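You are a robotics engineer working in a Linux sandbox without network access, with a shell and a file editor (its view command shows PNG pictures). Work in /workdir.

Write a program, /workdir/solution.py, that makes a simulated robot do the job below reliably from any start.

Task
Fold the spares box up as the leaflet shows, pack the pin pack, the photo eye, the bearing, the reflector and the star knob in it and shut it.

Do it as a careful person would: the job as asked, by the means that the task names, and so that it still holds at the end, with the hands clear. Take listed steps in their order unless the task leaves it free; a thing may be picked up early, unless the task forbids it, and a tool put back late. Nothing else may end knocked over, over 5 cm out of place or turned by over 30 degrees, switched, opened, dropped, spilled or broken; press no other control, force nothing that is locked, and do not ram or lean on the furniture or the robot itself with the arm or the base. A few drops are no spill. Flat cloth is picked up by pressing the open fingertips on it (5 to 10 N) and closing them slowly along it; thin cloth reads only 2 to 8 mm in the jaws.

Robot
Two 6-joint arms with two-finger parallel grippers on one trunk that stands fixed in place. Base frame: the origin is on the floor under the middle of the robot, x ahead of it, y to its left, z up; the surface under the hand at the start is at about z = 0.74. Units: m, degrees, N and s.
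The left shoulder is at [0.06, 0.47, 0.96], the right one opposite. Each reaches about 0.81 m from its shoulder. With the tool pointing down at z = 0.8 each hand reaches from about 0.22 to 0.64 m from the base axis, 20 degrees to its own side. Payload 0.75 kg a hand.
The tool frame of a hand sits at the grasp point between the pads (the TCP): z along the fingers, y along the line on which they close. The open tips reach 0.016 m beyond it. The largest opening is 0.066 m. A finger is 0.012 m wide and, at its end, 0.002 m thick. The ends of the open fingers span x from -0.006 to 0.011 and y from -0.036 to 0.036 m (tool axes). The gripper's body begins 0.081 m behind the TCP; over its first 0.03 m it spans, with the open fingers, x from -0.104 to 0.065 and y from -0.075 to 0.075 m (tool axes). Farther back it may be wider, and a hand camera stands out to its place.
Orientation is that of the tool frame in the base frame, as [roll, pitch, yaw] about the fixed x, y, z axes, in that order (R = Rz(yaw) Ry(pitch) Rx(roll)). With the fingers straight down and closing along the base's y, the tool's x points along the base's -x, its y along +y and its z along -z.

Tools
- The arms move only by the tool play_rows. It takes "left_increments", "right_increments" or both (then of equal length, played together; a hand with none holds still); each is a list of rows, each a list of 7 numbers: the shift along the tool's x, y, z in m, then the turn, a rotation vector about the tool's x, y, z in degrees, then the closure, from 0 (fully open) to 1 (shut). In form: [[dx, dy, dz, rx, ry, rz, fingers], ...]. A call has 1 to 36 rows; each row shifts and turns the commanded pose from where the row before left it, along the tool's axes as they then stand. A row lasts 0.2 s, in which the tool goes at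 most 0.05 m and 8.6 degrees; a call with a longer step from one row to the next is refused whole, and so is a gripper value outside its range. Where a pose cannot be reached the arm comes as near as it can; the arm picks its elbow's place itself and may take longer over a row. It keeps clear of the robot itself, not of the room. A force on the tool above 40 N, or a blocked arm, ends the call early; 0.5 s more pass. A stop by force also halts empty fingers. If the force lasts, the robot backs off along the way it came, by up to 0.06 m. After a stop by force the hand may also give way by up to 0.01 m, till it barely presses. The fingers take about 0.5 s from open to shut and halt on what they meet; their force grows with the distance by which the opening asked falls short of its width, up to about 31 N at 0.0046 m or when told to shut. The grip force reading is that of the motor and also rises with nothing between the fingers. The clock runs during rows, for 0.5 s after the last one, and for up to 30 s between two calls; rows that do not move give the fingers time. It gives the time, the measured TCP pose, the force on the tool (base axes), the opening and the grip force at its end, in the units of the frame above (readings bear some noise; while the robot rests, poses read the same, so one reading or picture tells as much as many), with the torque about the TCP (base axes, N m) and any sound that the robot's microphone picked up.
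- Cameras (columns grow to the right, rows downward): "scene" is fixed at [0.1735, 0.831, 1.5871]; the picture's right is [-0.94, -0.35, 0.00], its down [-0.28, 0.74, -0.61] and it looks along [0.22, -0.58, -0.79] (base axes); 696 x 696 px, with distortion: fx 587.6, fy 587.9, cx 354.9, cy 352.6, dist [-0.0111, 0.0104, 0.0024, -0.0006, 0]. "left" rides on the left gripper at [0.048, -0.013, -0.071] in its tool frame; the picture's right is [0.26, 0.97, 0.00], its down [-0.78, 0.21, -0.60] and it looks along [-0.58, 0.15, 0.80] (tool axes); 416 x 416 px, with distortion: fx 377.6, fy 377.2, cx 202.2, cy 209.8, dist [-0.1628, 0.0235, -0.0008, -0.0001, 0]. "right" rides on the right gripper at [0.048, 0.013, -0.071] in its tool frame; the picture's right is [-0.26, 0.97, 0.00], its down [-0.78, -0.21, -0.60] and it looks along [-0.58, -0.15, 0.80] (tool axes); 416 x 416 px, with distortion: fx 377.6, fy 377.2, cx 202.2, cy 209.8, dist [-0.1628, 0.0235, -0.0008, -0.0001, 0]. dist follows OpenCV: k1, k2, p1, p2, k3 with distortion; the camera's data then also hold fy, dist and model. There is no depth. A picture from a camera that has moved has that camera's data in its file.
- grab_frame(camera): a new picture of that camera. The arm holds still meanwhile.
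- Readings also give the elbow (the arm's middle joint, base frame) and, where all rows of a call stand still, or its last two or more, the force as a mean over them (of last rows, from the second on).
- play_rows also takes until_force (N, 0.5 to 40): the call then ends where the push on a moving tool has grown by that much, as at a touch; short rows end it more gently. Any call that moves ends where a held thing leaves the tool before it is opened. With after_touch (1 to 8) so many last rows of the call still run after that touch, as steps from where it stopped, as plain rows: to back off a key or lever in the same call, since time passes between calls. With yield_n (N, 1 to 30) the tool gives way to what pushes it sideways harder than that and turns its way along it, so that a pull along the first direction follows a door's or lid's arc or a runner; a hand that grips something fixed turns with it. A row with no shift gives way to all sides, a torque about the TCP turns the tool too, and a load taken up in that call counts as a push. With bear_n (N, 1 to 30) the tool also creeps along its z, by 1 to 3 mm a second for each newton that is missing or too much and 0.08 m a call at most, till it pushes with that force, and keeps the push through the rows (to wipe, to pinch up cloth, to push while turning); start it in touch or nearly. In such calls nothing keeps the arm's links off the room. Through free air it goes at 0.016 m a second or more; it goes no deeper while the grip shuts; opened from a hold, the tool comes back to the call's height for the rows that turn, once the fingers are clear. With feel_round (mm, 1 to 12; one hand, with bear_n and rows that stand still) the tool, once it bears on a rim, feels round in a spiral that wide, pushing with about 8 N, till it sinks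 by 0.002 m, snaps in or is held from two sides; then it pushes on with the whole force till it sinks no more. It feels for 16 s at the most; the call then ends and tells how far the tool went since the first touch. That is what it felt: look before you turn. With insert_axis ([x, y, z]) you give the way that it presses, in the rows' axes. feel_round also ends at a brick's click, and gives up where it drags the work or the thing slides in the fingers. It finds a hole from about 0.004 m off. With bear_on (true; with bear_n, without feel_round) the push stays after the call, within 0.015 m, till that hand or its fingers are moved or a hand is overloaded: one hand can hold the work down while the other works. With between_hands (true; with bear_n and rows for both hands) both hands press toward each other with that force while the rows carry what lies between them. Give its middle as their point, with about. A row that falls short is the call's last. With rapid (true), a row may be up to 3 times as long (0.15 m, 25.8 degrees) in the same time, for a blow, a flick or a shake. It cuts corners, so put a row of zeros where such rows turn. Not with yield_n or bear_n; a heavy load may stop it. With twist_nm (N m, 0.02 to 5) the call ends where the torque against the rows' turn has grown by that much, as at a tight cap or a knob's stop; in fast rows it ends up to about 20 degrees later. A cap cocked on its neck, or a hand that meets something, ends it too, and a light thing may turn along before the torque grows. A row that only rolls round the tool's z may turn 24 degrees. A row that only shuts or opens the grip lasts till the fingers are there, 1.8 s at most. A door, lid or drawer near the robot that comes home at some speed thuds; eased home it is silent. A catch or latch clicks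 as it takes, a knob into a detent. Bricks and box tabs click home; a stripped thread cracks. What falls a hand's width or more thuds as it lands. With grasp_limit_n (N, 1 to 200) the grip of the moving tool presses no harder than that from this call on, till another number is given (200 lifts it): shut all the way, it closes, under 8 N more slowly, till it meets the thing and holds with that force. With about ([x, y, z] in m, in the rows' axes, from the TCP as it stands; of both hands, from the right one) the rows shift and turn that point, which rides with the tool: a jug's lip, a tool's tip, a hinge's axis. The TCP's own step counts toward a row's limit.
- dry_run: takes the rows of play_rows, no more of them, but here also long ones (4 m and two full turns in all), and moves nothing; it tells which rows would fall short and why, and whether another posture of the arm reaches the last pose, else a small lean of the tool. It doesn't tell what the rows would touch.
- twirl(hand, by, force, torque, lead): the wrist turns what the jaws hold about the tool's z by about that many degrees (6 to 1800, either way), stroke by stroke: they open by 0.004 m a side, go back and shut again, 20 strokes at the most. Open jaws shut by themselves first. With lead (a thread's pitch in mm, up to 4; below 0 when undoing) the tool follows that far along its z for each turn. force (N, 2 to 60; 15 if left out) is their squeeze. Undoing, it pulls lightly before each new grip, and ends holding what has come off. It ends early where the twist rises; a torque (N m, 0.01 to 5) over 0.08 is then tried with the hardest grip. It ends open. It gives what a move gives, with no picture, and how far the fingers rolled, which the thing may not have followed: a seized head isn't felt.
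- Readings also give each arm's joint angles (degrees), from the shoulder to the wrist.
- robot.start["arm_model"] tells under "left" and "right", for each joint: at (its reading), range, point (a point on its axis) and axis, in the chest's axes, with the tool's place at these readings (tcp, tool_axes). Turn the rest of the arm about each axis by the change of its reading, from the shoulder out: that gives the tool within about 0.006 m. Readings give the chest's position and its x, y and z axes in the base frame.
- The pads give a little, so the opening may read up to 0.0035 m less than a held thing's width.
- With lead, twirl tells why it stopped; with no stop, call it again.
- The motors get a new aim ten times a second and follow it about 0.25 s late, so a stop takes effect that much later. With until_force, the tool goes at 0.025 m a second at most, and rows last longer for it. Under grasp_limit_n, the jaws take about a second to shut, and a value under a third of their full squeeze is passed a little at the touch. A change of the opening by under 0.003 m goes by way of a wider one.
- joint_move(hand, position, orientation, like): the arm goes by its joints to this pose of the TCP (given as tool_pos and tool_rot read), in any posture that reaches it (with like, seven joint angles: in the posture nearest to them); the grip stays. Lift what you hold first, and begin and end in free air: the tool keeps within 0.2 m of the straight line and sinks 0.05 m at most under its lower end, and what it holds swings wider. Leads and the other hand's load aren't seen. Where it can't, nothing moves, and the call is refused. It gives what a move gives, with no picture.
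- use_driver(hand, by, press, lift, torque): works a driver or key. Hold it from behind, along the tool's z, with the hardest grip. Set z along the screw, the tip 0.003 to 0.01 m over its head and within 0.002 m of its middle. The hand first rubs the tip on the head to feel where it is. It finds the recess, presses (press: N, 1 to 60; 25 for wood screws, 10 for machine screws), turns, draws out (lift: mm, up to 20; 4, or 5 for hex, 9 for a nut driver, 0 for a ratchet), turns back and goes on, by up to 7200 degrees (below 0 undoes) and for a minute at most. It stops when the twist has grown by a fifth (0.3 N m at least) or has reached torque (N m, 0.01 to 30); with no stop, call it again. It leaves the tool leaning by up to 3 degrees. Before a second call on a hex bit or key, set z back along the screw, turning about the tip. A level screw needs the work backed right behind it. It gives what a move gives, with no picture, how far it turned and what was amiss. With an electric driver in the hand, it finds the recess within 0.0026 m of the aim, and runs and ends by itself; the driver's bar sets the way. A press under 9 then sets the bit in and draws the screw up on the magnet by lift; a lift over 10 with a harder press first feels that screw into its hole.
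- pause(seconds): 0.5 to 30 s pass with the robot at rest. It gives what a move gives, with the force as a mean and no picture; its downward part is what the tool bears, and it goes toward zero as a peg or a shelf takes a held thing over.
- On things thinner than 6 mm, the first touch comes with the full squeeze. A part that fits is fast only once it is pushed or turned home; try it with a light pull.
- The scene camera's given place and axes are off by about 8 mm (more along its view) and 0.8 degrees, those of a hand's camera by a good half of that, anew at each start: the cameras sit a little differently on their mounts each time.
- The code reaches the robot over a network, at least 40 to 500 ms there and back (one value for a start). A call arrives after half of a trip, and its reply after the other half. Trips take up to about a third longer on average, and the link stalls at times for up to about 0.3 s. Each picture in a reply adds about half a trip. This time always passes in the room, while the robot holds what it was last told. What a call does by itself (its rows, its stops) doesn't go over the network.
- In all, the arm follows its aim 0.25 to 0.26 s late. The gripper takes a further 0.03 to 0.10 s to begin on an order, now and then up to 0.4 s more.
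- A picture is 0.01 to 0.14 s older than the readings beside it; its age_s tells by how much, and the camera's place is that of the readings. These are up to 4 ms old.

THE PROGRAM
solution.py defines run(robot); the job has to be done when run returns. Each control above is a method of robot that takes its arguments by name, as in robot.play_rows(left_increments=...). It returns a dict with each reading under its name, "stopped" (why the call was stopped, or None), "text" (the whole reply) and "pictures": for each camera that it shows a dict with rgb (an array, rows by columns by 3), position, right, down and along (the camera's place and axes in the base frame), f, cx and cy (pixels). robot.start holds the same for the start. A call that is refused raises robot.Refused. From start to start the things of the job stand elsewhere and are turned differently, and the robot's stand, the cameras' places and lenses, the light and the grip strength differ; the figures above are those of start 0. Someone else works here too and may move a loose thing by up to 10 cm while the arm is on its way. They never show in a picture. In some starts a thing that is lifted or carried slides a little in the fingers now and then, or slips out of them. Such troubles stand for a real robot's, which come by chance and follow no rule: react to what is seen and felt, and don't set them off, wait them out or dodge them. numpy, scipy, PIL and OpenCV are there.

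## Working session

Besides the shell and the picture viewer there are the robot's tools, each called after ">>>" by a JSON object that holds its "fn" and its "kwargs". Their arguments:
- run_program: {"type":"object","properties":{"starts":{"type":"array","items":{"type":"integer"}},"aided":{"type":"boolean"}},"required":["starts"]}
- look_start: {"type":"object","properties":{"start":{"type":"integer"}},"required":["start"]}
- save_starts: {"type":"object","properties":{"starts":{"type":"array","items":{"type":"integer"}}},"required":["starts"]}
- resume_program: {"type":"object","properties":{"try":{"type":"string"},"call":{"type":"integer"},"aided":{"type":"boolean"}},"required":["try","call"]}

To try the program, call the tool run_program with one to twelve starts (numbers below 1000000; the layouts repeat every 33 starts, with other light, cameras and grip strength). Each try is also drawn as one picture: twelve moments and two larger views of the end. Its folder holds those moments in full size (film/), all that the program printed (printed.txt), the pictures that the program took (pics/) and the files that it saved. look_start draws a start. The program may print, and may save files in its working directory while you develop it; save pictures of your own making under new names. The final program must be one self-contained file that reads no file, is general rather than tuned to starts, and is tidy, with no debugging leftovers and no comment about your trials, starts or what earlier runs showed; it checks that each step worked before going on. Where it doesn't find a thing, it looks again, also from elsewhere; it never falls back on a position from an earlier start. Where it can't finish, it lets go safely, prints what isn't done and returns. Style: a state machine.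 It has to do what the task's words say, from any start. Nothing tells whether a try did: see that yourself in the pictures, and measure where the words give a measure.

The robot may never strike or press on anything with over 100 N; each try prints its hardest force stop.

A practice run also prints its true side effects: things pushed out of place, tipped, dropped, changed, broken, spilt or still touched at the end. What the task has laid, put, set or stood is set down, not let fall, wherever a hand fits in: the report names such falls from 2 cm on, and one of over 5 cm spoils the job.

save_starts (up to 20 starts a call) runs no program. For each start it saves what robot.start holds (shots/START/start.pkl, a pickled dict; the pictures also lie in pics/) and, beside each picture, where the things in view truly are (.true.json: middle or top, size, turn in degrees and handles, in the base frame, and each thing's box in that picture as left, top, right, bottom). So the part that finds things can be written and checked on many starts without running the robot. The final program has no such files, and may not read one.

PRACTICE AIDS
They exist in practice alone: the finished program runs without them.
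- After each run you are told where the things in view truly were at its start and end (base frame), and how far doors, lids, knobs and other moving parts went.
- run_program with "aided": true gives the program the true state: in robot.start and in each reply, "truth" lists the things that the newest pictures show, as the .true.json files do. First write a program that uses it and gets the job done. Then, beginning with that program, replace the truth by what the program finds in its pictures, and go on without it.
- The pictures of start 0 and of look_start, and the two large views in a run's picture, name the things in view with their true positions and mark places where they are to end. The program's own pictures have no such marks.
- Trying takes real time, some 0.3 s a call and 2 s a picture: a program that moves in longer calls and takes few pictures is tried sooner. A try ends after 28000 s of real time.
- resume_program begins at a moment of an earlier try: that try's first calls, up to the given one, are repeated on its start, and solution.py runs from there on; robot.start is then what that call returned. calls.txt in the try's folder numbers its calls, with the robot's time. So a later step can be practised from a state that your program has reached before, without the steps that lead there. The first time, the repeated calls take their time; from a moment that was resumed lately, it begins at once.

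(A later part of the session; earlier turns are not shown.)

```bash
cd /workdir && cat lib/j_handle.py
```

```text
# ---------------------------------------------------------------- moving parts and the box about

def peering(p, R):
    """The pose from which the hand camera has a gripping place in full view."""
    return p - 62 * R[:, 2] + 33 * R[:, 0], R


def grip_pose(part, place, yaw, pitch, roll=0):
    """The pose in which a part that lies at a place is held: pitched along the part, and rolled across it."""
    level = part.level + 5 * abs(sin(pitch)) + part.width / 2 * abs(sin(roll))
    return place + level * Z, rot(roll * heading(yaw)) @ tool(yaw, pitch, yaw)


Grip = namedtuple('Grip', 'merit hand yaw pitch roll')


class Handler(Bench):
    """Takes and sets down the parts, and carries the box."""

    # ---- parts

    def grips(self, part, pitches=(15, 5, 24, 33, 40, -15, -30)):
        """The ways to grip a part where it lies, the best first; after repeated trouble tighter ones count too."""
        cloud, found = self.obstacles(without=part), []
        rolls = [roll for roll in (0, -12, 12, -20, 20) if part.level + part.width * abs(sin(roll)) < part.height - 3]
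        for hand in HANDS:
            outwards = bearing(part.p - SHOULDER[hand])
            yaws = part.yaw + vec(0, 180) if part.period else outwards + vec(0, -30, 30, -60, 60, -90, 90)
            for yaw, pitch, roll in product(yaws, pitches, rolls if part.period else [0]):
                p, R = grip_pose(part, part.p, yaw, pitch, roll)
                margin = self.ease(hand, [(p, R), (p + 40 * Z, R), peering(p, R)], cloud, part.width + 24)
                if margin > 1 - 3 * min(self.stuck, 3):
                    found.append(Grip(margin - abs(pitch - 12) / (8 if part.period else 3) - abs(roll) / 2 - abs(wrap(yaw - outwards)) / 60, hand, yaw, pitch, roll))
        return sorted(found, reverse=True)

    def take(self, part, grip):
        """Looks at a part from close by and lifts it. Tells whether it did; if the part lies otherwise, the grip needs planning anew."""
        hand, arm, expected, turned = grip.hand, self.arm[grip.hand], part.p, part.yaw
        self.rest(OTHER[hand])
        self.travel(hand, *peering(*grip_pose(part, part.p, *grip[2:])), WIDEST)
        if not part.spot(self.picture(hand), 45):
            self.seek(part, hand)
            return False
        turned = wrap(part.yaw - turned, 180) if part.period else 0
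        p, R = grip_pose(part, part.p, grip.yaw + turned, grip.pitch, grip.roll)
        if np.linalg.norm(part.p - expected) > 25 or abs(turned) > 20 or min(room(hand, p + up * Z, R) for up in (0, 34)) < 0.5:
            return False
        self.move(**{hand: [to(p + 34 * Z, R, min(WIDEST, part.width + (10 if part.packed else 24)))]}, stride=20, free=True)
        self.move(**{hand: [to(p + 6 * Z), to(p), to()]}, stride=9)
        if arm.pose[0][2] > p[2] + 6:
            raise Trouble(f'the fingers came down on the {part.name}')
        self.move(**{hand: [to(gap=0), to(), to(), to()]}, grip=20)
        if not -7 < arm.opening - part.width < 5:
            raise Trouble(f'the {part.name} is not rightly in the fingers')
        arm.load, part.packed = part, False
        self.origin, part.p = (part.p, p, R), None
        self.move(**{hand: [to(p + 22 * Z)]}, stride=8, free=True)
        return True

    def set_down(self, hand, place, p, R):
        """From just above a place: lowers the held part onto it, lets go and lifts the hand."""
        arm = self.arm[hand]
        part = arm.load
        if arm.opening < part.width - 10:
            arm.load = None
            raise Trouble(f'the {part.name} has slipped')
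        self.move(**{hand: [to(p + 12 * Z, R)]}, stride=10, free=True)
        self.move(**{hand: [to(p - 1.5 * Z), to()]}, stride=3)
        arm.load, part.p, part.yaw = None, place, bearing(-R[:, 0])
        arm.gap = arm.opening
        self.move(**{hand: [to(gap=arm.opening + 9), to(), to(), to(p + 30 * Z)]}, stride=10)
        self.move(**{hand: [to(*raised(hand, p, R, 75))]}, free=True)

    def free_spots(self, part, hand, keep_out):
        """Places on the table for a part, lying along the line from the shoulder, the handiest first."""
        spots = Raster((self.table.near + 30, self.table.right + 30), (720, 620), 14).points.reshape(-1, 3)
        reach = np.linalg.norm((spots - SHOULDER[hand])[:, :2], axis=1)
        cost = np.maximum(reach - 480, 0) + 0.3 * np.linalg.norm(spots - part.p, axis=1)
        usable = (reach < 710) & (outside(keep_out, spots) > 36)
        others = self.obstacles(without=part)
        others = others[others[:, 2] < 60, :2]
        for spacing in (34, 24):
            for spot in spots[usable][cost[usable].argsort()]:
                yaw = bearing(spot - SHOULDER[hand])
                points = part.points(spot, yaw)
                if (self.table.margin(points).min() > 18 and outside(keep_out, points).min() > spacing - 6
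                        and np.linalg.norm(others[:, None] - points[:, :2], axis=2).min() > spacing):
                    yield spot, yaw

    def shift(self, part, keep_out, later, giver, taker):
        """The giver moves a part outside an outline, to where the taker can get it beside the later box; tells whether there was a way."""
        cloud, walls = self.obstacles(without=part), box_cloud(later)
        grips = sorted({grip.pitch: grip for grip in reversed(self.grips(part)) if grip.hand == giver}.values(), reverse=True)
        for spot, outwards in self.free_spots(part, taker, keep_out) if grips else ():
            again = (grip_pose(part, spot, outwards, pitch) for pitch in (15, 24, 33))
            if all(self.ease(taker, [pose, peering(*pose)], np.r_[cloud, walls], part.width + 24) < 6 for pose in again):
                continue
            for change, grip, lying in product((0, -12, 12), grips, (outwards, outwards + 180)):
                p, R = grip_pose(part, spot, lying, grip.pitch + change)
                if grip.merit > grips[0].merit - 6 and self.ease(giver, [(p, R), (p + 40 * Z, R)], cloud, part.width + 12) > 6:
                    if self.take(part, grip):
                        self.travel(giver, p + 25 * Z, R, height=part.level + 36)
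                        self.set_down(giver, spot, p, R)
                    return True
        return False

    def berth(self, part, lying, pitch):
        """A part's place in the box, and the pose that holds it there."""
        place = self.box.at(*part.berth, CARD)
        return place, *grip_pose(part, place, self.box.yaw + lying, pitch)

    def packing_plan(self, part):
        """The best grip with which a part can be put into its berth, with the hand's heading and pitch there."""
        cloud, plans, margins = self.obstacles(without=part), [], {}
        for hand, lying, pitch in product(HANDS, (90, -90), (15, 5, 21, -10)):
            _, p, R = self.berth(part, lying, pitch)
            margin = min(self.ease(hand, [(p, R)], cloud[cloud[:, 2] > 55], part.width + 5),
                         self.ease(hand, [(p + 65 * Z, R)], cloud, part.width, part))
            if margin > 0:
                margins[hand, lying, pitch] = margin - abs(wrap(lying - bearing(p - SHOULDER[hand]))) / 30
        for grip, ((hand, lying, pitch), margin) in product(self.grips(part), margins.items()):
            if hand == grip.hand and abs(pitch - grip.pitch) <= 12 and abs(grip.roll) <= 12:
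                plans.append((grip.merit + margin - abs(pitch - grip.pitch) / 4, grip, lying, pitch))
        return max(plans)[1:] if plans else None

    def stow(self, part, grip, lying, pitch):
        """Puts a part into its berth, and looks whether it lies there."""
        hand = grip.hand
        if not self.take(part, grip):
            return
        _, p, R = self.berth(part, lying, pitch)
        self.travel(hand, p + 60 * Z, R, height=p[2] + 60)
        self.look(hand, 'scene', shift=4)
        place, p, R = self.berth(part, lying, pitch)
        self.move(**{hand: [to(p + 52 * Z, R)]}, free=True)
        self.set_down(hand, place, p, R)
        part.packed = True
        self.travel(hand, *peering(part.p + 45 * Z, R), WIDEST)
        view = self.look(hand, shift=4)
        if not part.spot(view, 35):
            self.seek(part, hand)

    # ---- the box

    def courses(self, goal, cloud):
        """Runs of boxes from where the box stands to a goal that keep it clear of things and of the robot, the plainest first."""
        def spare(b):
            x = (b.p + points @ b.R.T)[:, 0]
            return vec(outside(outline, b.local(low)).min(), x[points[:, 2] > 12].min() - PLATFORM_EDGE, (x.min() - 80) / 2)
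        box = self.box
        points, low = box.local(box_cloud(box)), cloud[cloud[:, 2] < 60]
        start, end = (np.r_[b.at(0, 60)[:2], b.yaw] for b in (box, goal))
        outline, found = hull_of(points), []
        wanted = np.minimum(15, spare(box) - 2)
        turns = [turn for turn in wrap(goal.yaw - box.yaw) + vec(0, -360, 360) if abs(turn) < 250]
        for via, turn in product([None, *product((370, 410, 330, 450), (200, 280, 360, 440, 120))], turns):
            end[2] = start[2] + turn
            keys = [start, end] if via is None else [start, np.r_[via, start[2]], np.r_[via, end[2]], end]
            stands = np.concatenate([np.linspace(a, b, int(max(np.linalg.norm((b - a)[:2]) / 30, abs(b - a)[2] / 8)) + 2)[1:]
                                     for a, b in zip(keys, keys[1:])])
            boxes = [Box(vec(x, y, 0) - rot(yaw * Z) @ vec(0, 60, 0), rot(yaw * Z), box.fold) for x, y, yaw in stands]
            found.append((min(0, *((spare(b) - wanted).min() for b in boxes)), boxes))
        return sorted(found, key=lambda f: -f[0])

    def carry(self, goal):
        """Pinches a side that stands up and carries the box by it."""
        cloud, plans = self.obstacles(box=False), []
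        holds = [(sign, mark, hand, yaw, pitch) for hand in HANDS for pitch in (0, -15, 15, -30) for yaw in (-90, 90)
                 for sign, mark in ((-1, '-'), (1, '+')) if self.box.fold['side' + mark] > 60]

        def pinch(box, sign, mark, hand, yaw, pitch):
            fold = box.fold['side' + mark]
            fold += np.clip(91 - fold, 0, 6)
            return (box.at(sign * (86.5 + 22 * cos(fold)), 45, CARD / 2 + 22 * sin(fold)),
                    box.R @ tool(yaw, sign * (fold - 90), 0) @ rot(pitch * Y))
        for (lack, boxes), hold in product(self.courses(goal, cloud), holds):
            plans.append((lack + self.ease(hold[2], [pinch(b, *hold) for b in [self.box] + boxes], cloud, 30), boxes, hold))
            if plans[-1][0] > 7:
                break
        margin, boxes, hold = max(plans, key=lambda plan: plan[0])
        if margin < -10:
            raise Trouble('there is no way to carry the box')
        hand = hold[2]
        self.rest(OTHER[hand])
        p, R = pinch(self.box, *hold)
        self.travel(hand, p - 55 * R[:, 2], R, WIDEST)
        self.look(hand, shift=4)
        p, R = pinch(self.box, *hold)
        self.move(**{hand: [to(p - 35 * R[:, 2], R, 30), to(p)]}, stride=10, free=True)
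        self.move(**{hand: [to(gap=0), to(), to()]}, grip=200)
        if not 0.7 < self.arm[hand].opening < 6:
            raise Trouble('the side of the box is not in the fingers')
        path = [pinch(b, *hold) for b in [self.box] + boxes]
        self.move(**{hand: [to(p + 4 * Z, R) for p, R in path] + [to(*path[-1])]}, stride=16, turn=4.5, holding=True)
        self.belief.expect_box(goal.p, goal.yaw)
        p, R = path[-1]
        self.move(**{hand: [to(gap=30), to(), to(), to(p - 55 * R[:, 2])]}, stride=15, free=True)
        self.look(hand, 'scene', shift=8)

    def drag(self, p):
        """Slides the flat blank under a fingertip."""
        cloud, plans = self.obstacles(box=False), []
        start = self.box.at(0, 55, CARD)
        end = start + p - self.box.p
        for hand, lean in product(HANDS, (0, 15, 30)):
            outwards = bearing(start - SHOULDER[hand])
            R = tool(outwards, lean, outwards)
            plans.append((self.ease(hand, [(start, R), (start + 50 * Z, R), (end, R)], cloud, 0) - lean / 10, hand, lean, R))
        _, hand, _, R = max(plans, key=lambda plan: plan[0])
        self.rest(OTHER[hand])
        self.travel(hand, start + 50 * Z, R, 0)
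        self.move(**{hand: [to(start), to(push=-8 * Z), to(end), to(), to(push=0)]}, stride=8)
        self.belief.expect_box(self.box.p + (self.arm[hand].pose[0] - start))
        self.move(**{hand: [to(end + 70 * Z)]}, free=True)
        self.look(hand, 'scene', shift=12)

    def hold(self, hand, y, lean, force):
        """Presses the base down with the shut fingers of one hand, which leans away to its own side."""
        if self.arm[hand].push.any():
            return
        R = tool(0, lean, 90 * MIRROR[hand])
        self.rest(OTHER[hand])
        self.travel(hand, self.box.at(0, y, 75), self.box.R @ R, WIDEST)
        self.look(hand, 'scene', shift=4)
        self.move(**{hand: [to(gap=0), to(), to(self.box.at(0, y, CARD + 5), self.box.R @ R)]}, stride=14, free=True, grip=200)
        self.move(**{hand: [to(self.box.at(0, y, CARD)), to(push=-force * Z)]}, stride=4)

    def let_go(self, hand):
        arm = self.arm[hand]
        if arm.push.any():
            self.move(**{hand: [to(push=0), to(arm.p + 75 * Z)]}, stride=15, free=True)
```

```bash
cd /workdir && cat lib/a_geo.py lib/b_box.py lib/e_arm.py
```

```text
import copy
import re
from collections import Counter, namedtuple
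from itertools import product

import cv2
import numpy as np
from scipy.spatial.transform import Rotation

# Lengths are in millimetres and angles in degrees; heights count from the table top.
TABLE_HEIGHT = 740.0
X, Y, Z = np.eye(3)


# ---------------------------------------------------------------- geometry

def vec(*values):
    return np.array(values, float)


def unit(v):
    return np.asarray(v, float) / np.linalg.norm(v)


def rot(v):
    """The rotation matrix of a rotation vector."""
    return cv2.Rodrigues(np.radians(np.asarray(v, float)))[0]


def rotvec(R):
    return Rotation.from_matrix(R).as_rotvec(degrees=True)


def heading(a):
    return vec(np.cos(np.radians(a)), np.sin(np.radians(a)), 0)


def bearing(v):
    return np.degrees(np.arctan2(v[1], v[0]))


def wrap(a, period=360):
    return (a + period / 2) % period - period / 2


def sin(a):
    return np.sin(np.radians(a))


def cos(a):
    return np.cos(np.radians(a))


def from_metres(p):
    return np.array(p, float) * 1000 - TABLE_HEIGHT * Z


def to_metres(p):
    return [float(v) for v in (p + TABLE_HEIGHT * Z) / 1000]


def tool(yaw, lean=0, towards=0):
    """Fingers down with the hand camera looking towards the heading yaw; the tips then swing by lean towards a heading."""
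    return rot(-lean * heading(towards + 90)) @ rot(yaw * Z) @ np.diag([-1., 1, -1])


# ---------------------------------------------------------------- arm kinematics (poses are those of the fingertips)

HANDS = ('left', 'right')
OTHER = {'left': 'right', 'right': 'left'}
MIRROR = {'left': -1, 'right': 1}
SHOULDER = {'left': vec(60, 470, 220), 'right': vec(60, -470, 220)}
UPPER_ARM, FOREARM, HAND_LENGTH, BEND = 305.9, 300.0, 215.7, 11.31
TIP_BEYOND_TCP = 16.0


def chain(hand, q):
    """Points on the six joint axes, the axes, and the pose of the fingertips."""
    m = MIRROR[hand]
    waist = rot(m * q[0] * Z)
    fore = waist @ rot((q[1] + q[2]) * Y)
    rolled = fore @ rot(m * q[3] * Z)
    R = rolled @ rot(q[4] * Y) @ rot(m * q[5] * Z)
    elbow = SHOULDER[hand] + UPPER_ARM * (waist @ rot((q[1] + BEND) * Y))[:, 2]
    wrist = elbow + FOREARM * fore[:, 2]
    points = np.array([SHOULDER[hand], SHOULDER[hand], elbow, wrist, wrist, wrist])
    axes = np.array([m * Z, waist[:, 1], waist[:, 1], m * fore[:, 2], rolled[:, 1], m * R[:, 2]])
    return points, axes, wrist + HAND_LENGTH * R[:, 2], R


def forward(hand, q):
    return chain(hand, q)[2:]


def jacobian(hand, q):
    """Shift of the tips (mm) and turn of the hand (degrees) for one degree of each joint."""
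    points, axes, p, _ = chain(hand, q)
    return np.radians(np.cross(axes, p - points)).T, axes.T


def inverse(hand, p, R):
    """The six joint angles of a pose, or None where the arm is too short or too long."""
    m = MIRROR[hand]
    w = p - HAND_LENGTH * R[:, 2] - SHOULDER[hand]
    d = np.linalg.norm(w)
    if not 10 < d < UPPER_ARM + FOREARM - 0.1:
        return None
    slope = np.degrees(np.arccos(w[2] / d))
    a = slope - np.degrees(np.arccos((UPPER_ARM ** 2 + d * d - FOREARM ** 2) / (2 * UPPER_ARM * d)))
    b = slope + np.degrees(np.arccos((FOREARM ** 2 + d * d - UPPER_ARM ** 2) / (2 * FOREARM * d)))
    M = (rot(bearing(w) * Z) @ rot(b * Y)).T @ R
    return vec(m * bearing(w), a - BEND, b - a + BEND, m * bearing(M[:, 2]),
               np.degrees(np.arccos(np.clip(M[2, 2], -1, 1))), m * bearing([-M[2, 0], M[2, 1]]))


def room(hand, p, R):
    """How many degrees a pose leaves before the nearest joint limit or straight joint (below 0: out of reach)."""
    q = inverse(hand, p, R)
    if q is None:
        return -10 - abs(np.linalg.norm(p - HAND_LENGTH * R[:, 2] - SHOULDER[hand]) - UPPER_ARM - FOREARM)
    return min((q - vec(-175, -104, 20, -175, 6, -175)).min(), (vec(175, 70, 178, 175, 126, 175) - q).min())


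BODY_FRONT, BODY_TOP, PLATFORM_EDGE, LINK_RADIUS = 177.0, 185.0, 157.0, 35.0
CORNERS = np.array(list(product((0, 1), repeat=3)))


def hand_blocks(gap):
    """Blocks (lowest and highest corner, in tool axes from the fingertips) that hold the fingers, gripper and camera."""
    half = gap / 2
    return np.array([((-6, -half - 8, -14), (11, half + 8, 0)), ((-8, -half - 19, -40), (11, half + 19, -14)),
                     ((-12, -0.6 * half - 30, -97), (12, 0.6 * half + 30, -40)), ((-25, -75, -135), (25, 75, -97)),
                     ((-104, -27, -150), (-25, 27, -100)), ((25, -32, -110), (65, 32, -73)), ((-35, -35, -230), (35, 35, -135))])


def block_corners(blocks, p, R):
    return p + (blocks[:, :1] + CORNERS * (blocks[:, 1:] - blocks[:, :1])) @ R.T


def distance_to_line(points, start, end):
    way = end - start
    along = np.clip((points - start) @ way / (way @ way), 0, 1)
    return np.linalg.norm(points - start - along[..., None] * way, axis=-1)


def clearance(hand, p, R, blocks, cloud):
    """How far a reachable pose keeps hand and forearm from a cloud of points, the robot's body and the table."""
    corners = block_corners(blocks, p, R)
    body = np.maximum(corners[..., 0] - BODY_FRONT, corners[..., 2] - BODY_TOP).min()
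    local = ((cloud - p) @ R)[:, None]
    things = np.linalg.norm(np.maximum(0, np.maximum(blocks[:, 0] - local, local - blocks[:, 1])), axis=2).min()
    elbow, wrist = chain(hand, inverse(hand, p, R))[0][2:4]
    return min(body, corners[3:7, :, 2].min(), things - 3, distance_to_line(cloud, elbow, wrist).min() - LINK_RADIUS)


# ---------------------------------------------------------------- the box

CARD = 3.0


def both_ways(half):
    """An outline from its half on the +x side."""
    return half + [(-x, y) for x, y in reversed(half)]


def box_panels():
    """Each panel of the flat blank: its parent, a point of its crease, the way out from the crease, its outline.

    The base is centred on the origin and +y points to the lid. Names end in + or - by their side of the x axis.
    """
    panels = {
        'base': (None, (0, 0), (0, 0), both_ways([(86.5, -79), (86.5, 79)])),
        'front': ('base', (0, -79), (0, -1), both_ways([(87.2, -126.3), (87.2, -84), (86, -79)])),
        'top': ('front', (0, -124), (0, -1), both_ways([(83.3, -131), (83.3, -124)])),
        'inner': ('top', (0, -131), (0, -1), both_ways([(80.2, -175), (83.5, -131)])),
        'back': ('base', (0, 79), (0, 1), both_ways([(85.7, 79), (85.7, 124)])),
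        'lid': ('back', (0, 124), (0, 1), both_ways([(82.5, 124), (82.5, 272.5)])),
        'flap': ('lid', (0, 272.5), (0, 1), both_ways([(77, 272.5), (65.5, 310)])),
    }
    paired = {
        'side': ('base', (86.5, 0), (1, 0), [(86.5, -76), (131.5, -76), (131.5, 76), (86.5, 76)]),
        'front ear': ('side', (109, -76), (0, -1), [(88.5, -136), (119.5, -136), (129.5, -115), (129.5, -76), (88.5, -76)]),
        'back ear': ('side', (109, 76), (0, 1), [(88.5, 76), (129.5, 76), (129.5, 109), (119, 129), (88.5, 129)]),
        'wing': ('lid', (82.5, 200), (1, 0), [(82.5, 130), (94, 135), (103, 145), (119, 172), (119, 252), (82.5, 267)]),
    }
    for sign, mark in ((1, '+'), (-1, '-')):
        for name, (parent, at, out, outline) in paired.items():
            panels[name + mark] = (parent + mark if parent in paired else parent, (sign * at[0], at[1]),
                                   (sign * out[0], out[1]), [(sign * x, y) for x, y in outline][::sign])
    return panels


PANELS = box_panels()
NAMES = list(PANELS)
CREASES = NAMES[1:]


def carried_by(name):
    """The creases between the base and a panel."""
    return [] if name == 'base' else [name] + carried_by(PANELS[name][0])


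class Box:
    """Where the box stands (p: the middle of the base's underside, R: its axes) and how far each crease is folded."""

    def __init__(self, p, R, fold=None):
        self.p, self.R = np.array(p, float), np.array(R, float)
        self.fold = {**dict.fromkeys(CREASES, 0.0), **(fold or {})}

    def but(self, fold=None):
        return Box(self.p, self.R, {**self.fold, **(fold or {})})

    @property
    def yaw(self):
        return bearing(self.R[:, 0])

    def at(self, x, y, z=0):
        return self.p + self.R @ vec(x, y, z)

    def local(self, point):
        return (point - self.p) @ self.R

    def frames(self):
        """For each panel the turn and shift that take the flat blank's middle plane to its place."""
        frames = {'base': (self.R, self.at(0, 0, CARD / 2))}
        for name in CREASES:
            parent, at, out, _ = PANELS[name]
            R, t = frames[parent]
            turn = rot(self.fold[name] * vec(out[1], -out[0], 0))
            at = vec(*at, 0)
            frames[name] = R @ turn, t + R @ (at - turn @ at)
        return frames

    def on(self, name, x, y, z=0):
        """A point of the flat blank (z from its middle plane) as it now lies with its panel."""
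        R, t = self.frames()[name]
        return t + R @ vec(x, y, z)


# ---------------------------------------------------------------- moving the arms

WIDEST, LEAST_CHANGE = 66.0, 3.3
JOINT_GIVE = vec(0.73, 0.22, 0.25, 1.05, 0.7, 4.0)  # degrees for each newton metre


class Trouble(Exception):
    """A step cannot be done as planned."""


class Stopped(Trouble):
    """The robot ended a move early."""


def trailing(q, way):
    """How far each joint's aim must lead for the joint to rest at q after moving the given way (-1 to 1)."""
    upper, fore = sin(q[1] + BEND), sin(q[1] + q[2])
    high = vec(0.3, -0.3 - 0.3 * upper, 0.05, 0.25, 0.2, 0.3)
    low = vec(-0.28, -0.39 - 1.25 * upper - 0.79 * fore, -0.85, -0.05, -0.05, -0.25)
    return (high + low) / 2 + way * (high - low) / 2


def to(p=None, R=None, gap=None, push=None):
    """A waypoint: place and axes of the fingertips, gap between them, force to exert. None keeps what was before."""
    return p, R, gap, None if push is None else np.zeros(3) + push


def raised(hand, p, R, height):
    """The pose lifted to at least a height, and drawn in as far as the arm's length then asks."""
    p = vec(p[0], p[1], max(p[2], height))
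    for _ in range(10):
        if room(hand, p, R) < 0.5:
            p = p + 5 * unit((SHOULDER[hand] - p) * (1, 1, 0))
    return p, R


class Arm:
    """Turns true fingertip poses into rows, allowing for the joints' offsets, friction and give."""

    def __init__(self, rig, hand):
        self.rig, self.hand = rig, hand
        self.way, self.push, self.load = np.zeros(6), np.zeros(3), None
        self.gap = self.order = min(self.opening, WIDEST)
        self.settle()

    @property
    def joints(self):
        return inverse(self.hand, *read_pose(self.rig.readings, self.hand))

    @property
    def pose(self):
        return forward(self.hand, self.joints + self.rig.belief.offsets(self.hand))

    @property
    def opening(self):
        return self.rig.readings[self.hand + '_opening'] * 1000

    @property
    def squeeze(self):
        return self.rig.readings[self.hand + '_finger_force']

    @property
    def torque(self):
        return np.array(self.rig.readings[self.hand + '_wrist_torque'])

    def solids(self):
        """The corners of blocks that hold the whole arm as it stands."""
        joints, _, p, R = chain(self.hand, self.joints + self.rig.belief.offsets(self.hand))
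        cube = (2 * CORNERS - 1) * 0.8 * LINK_RADIUS
        links = [np.r_[start + cube, end + cube] for start, end in zip(joints[1:3], joints[2:4])]
        return links + list(block_corners(hand_blocks(self.opening), p, R))

    def fingers(self):
        """The corners of solids that hold the two fingers."""
        p, R = self.pose
        half = self.opening / 2
        corners = np.array([(x, y, z) for z, low, high in ((1, half, half + 5), (-30, half, half + 22), (-62, 0.5 * half, half + 30))
                            for y in (low, high) for x in (-9, 10)])
        return [p + corners * (1, side, 1) @ R.T for side in (-1, 1)]

    def cloud(self):
        """Points all over the hand and the forearm."""
        joints, _, p, R = chain(self.hand, self.joints + self.rig.belief.offsets(self.hand))
        hand = [np.stack(np.meshgrid(*[np.linspace(a, b, int((b - a) / 25) + 2) for a, b in block.T]), -1).reshape(-1, 3)
                for block in hand_blocks(self.opening)]
        forearm = np.linspace(joints[2], joints[3], 10)[:, None] + LINK_RADIUS * np.r_[np.eye(3), -np.eye(3)]
        return np.r_[p + np.concatenate(hand) @ R.T, forearm.reshape(-1, 3)]

    def settle(self):
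        """In free air: takes the arm's aim to be the one that leaves it where it now rests."""
        self.goal = self.joints
        self.aim = forward(self.hand, self.goal + trailing(self.goal, self.way))
        self.p, self.R = self.pose

    def halt(self):
        """After a stop the robot holds the arm where it stands, and pushes no more."""
        self.way, self.push = np.zeros(6), np.zeros(3)
        self.settle()
        if self.squeeze < 3:
            self.gap = self.order = min(self.opening, WIDEST)

    def solve(self, p, R):
        if room(self.hand, p, R) < 0:
            raise Trouble(f'the {self.hand} hand cannot reach {p.round()}')
        return inverse(self.hand, p, R) - self.rig.belief.offsets(self.hand)

    def steps(self, waypoints, stride, turn):
        p, R, gap, push = self.p, self.R, self.gap, self.push
        steps = []
        for waypoint in waypoints:
            p1, R1, gap1, push1 = (old if new is None else new for old, new in zip((p, R, gap, push), waypoint))
            swing = rotvec(R.T @ R1)
            need = max(np.linalg.norm(p1 - p) / stride, np.linalg.norm(swing) / turn, np.linalg.norm(push1 - push) / 4)
            count = max(1, int(np.ceil(need - 1e-6)))
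            steps += [(p + (p1 - p) * t, R @ rot(swing * t), gap + (gap1 - gap) * t, push + (push1 - push) * t)
                      for t in np.arange(1, count + 1) / count]
            p, R, gap, push = p1, R1, gap1, push1
        return steps

    def orders(self, gaps):
        """The gripper's orders for a run of gaps: it answers a small change by opening first, so changes are pooled."""
        orders = [gaps[-1]]
        for gap in gaps[-2::-1]:
            orders.append(gap if abs(gap - orders[-1]) > LEAST_CHANGE else orders[-1])
        return [self.order if abs(order - self.order) <= LEAST_CHANGE else order for order in orders[::-1]]

    def row(self, step, order):
        q = self.solve(*step[:2])
        load = np.degrees(jacobian(self.hand, q)[0]).T @ step[3] / 1000
        loaded = min(1, np.linalg.norm(step[3]) / 8)
        self.way = np.clip(self.way + (q - self.goal) / 0.08, -1, 1)
        way = (1 - loaded) * self.way + loaded * 0.6 * np.clip(load / 2, -1, 1)
        p, R = forward(self.hand, q + JOINT_GIVE * load + trailing(q, way))
        p0, R0 = self.aim
        shift = (p - TIP_BEYOND_TCP * R[:, 2] - p0 + TIP_BEYOND_TCP * R0[:, 2]) @ R0
        turn = rotvec(R0.T @ R)
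        shift, turn = shift * min(1, 49.5 / (np.linalg.norm(shift) + 1e-9)), turn * min(1, 8.5 / (np.linalg.norm(turn) + 1e-9))
        R = R0 @ rot(turn)
        self.goal, self.aim = q, (p0 + R0 @ shift + TIP_BEYOND_TCP * (R - R0)[:, 2], R)
        self.p, self.R, self.gap, self.push = step
        self.order = order
        return [float(v) for v in (*shift / 1000, *turn, np.clip(1 - order / WIDEST, 0, 1))]


class Rig:
    """The robot: both arms, the cameras and the belief that ties them to the box."""

    def __init__(self, robot):
        self.robot, self.readings, self.clicks = robot, robot.start, 0
        self.belief = Belief(robot.start)
        self.arm = {hand: Arm(self, hand) for hand in HANDS}

    def move(self, stride=25.0, turn=6.0, free=False, grip=None, holding=False, **moves):
        """Leads the named hands through their waypoints together, with the grip's force limited to grip from then on.

        Card that slips from the fingers stops the robot; the move then goes on, unless a hand is meant to hold something.
        """
        options = {} if grip is None else {'grasp_limit_n': grip}
        paths = {hand: self.arm[hand].steps(waypoints, stride, turn) for hand, waypoints in moves.items()}
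        length, done, slips = max(map(len, paths.values())), 0, 0
        for hand, path in paths.items():
            path += [path[-1]] * (length - len(path))
            for step in path:
                self.arm[hand].solve(*step[:2])
            paths[hand] = list(zip(path, self.arm[hand].orders([step[2] for step in path])))
            holding |= self.arm[hand].load is not None
        while done < length:
            rows = {hand + '_increments': [self.arm[hand].row(*step) for step in path[done:done + 36]] for hand, path in paths.items()}
            self.readings = self.robot.play_rows(**rows, **options)
            self.clicks += self.readings['text'].count('click')
            reason = self.readings['stopped'] or ('a pose was out of reach' if 'out of reach' in self.readings['text'] else '')
            if not reason:
                done += 36
                continue
            for hand in HANDS:
                if hand in paths or hand + ' hand' in reason:
                    self.arm[hand].halt()
            slipped = re.search(r'row (\d+).*left the tool', reason)
            if holding or not slipped or slips > 2:
                raise Stopped(reason)
            done, slips = done + int(slipped[1]) - 1, slips + 1
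        if free:
            for hand in paths:
                self.arm[hand].settle()

    def wait(self, seconds):
        self.readings = self.robot.pause(seconds=seconds)

    def insist(self, hand, tolerance=1.0, most=25.0, tries=3):
        """Pushes harder or softer till a loaded hand stands where it was sent; gives the way still missing."""
        arm = self.arm[hand]
        for _ in range(tries):
            miss = arm.p - arm.pose[0]
            if np.linalg.norm(miss) < tolerance:
                break
            J = jacobian(hand, arm.goal)[0]
            push = arm.push + np.linalg.solve(J * JOINT_GIVE @ np.degrees(J).T / 1000, miss)
            self.move(**{hand: [to(push=push * min(1, most / np.linalg.norm(push))), to()]})
        return arm.p - arm.pose[0]

    def aimed(self, hand, target, distance, azimuth, elevation, spin=0):
        """The fingertips' pose at which the hand camera looks at a target, along a heading and downwards."""
        along = cos(elevation) * heading(azimuth) - sin(elevation) * Z
        right = heading(azimuth + 90)
        at, axes = self.belief.seat[hand]
        R = rot(spin * along) @ np.c_[right, np.cross(along, right), along] @ axes.T
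        return target - distance * along - R @ at, R

    def picture(self, camera):
        view = self.belief.adopt(View(camera, self.robot.grab_frame(camera=camera)['pictures'][camera]))
        if camera in HANDS and self.arm[camera].opening > WIDEST - 3:
            self.belief.fit_fingertips(view, self.arm[camera].opening)
        return self.mask(view)

    def mask(self, view):
        """Marks what the arms hide in a scene picture, or the fingers in a hand's picture."""
        scene = view.camera == 'scene'
        for solid in self.arm['left'].solids() + self.arm['right'].solids() if scene else self.arm[view.camera].fingers():
            cv2.fillConvexPoly(view.arms, cv2.convexHull(view.project(solid).round().astype(np.int32)), 1)
        if scene:
            view.hidden = np.maximum(view.hidden, view.arms)
        return view
```

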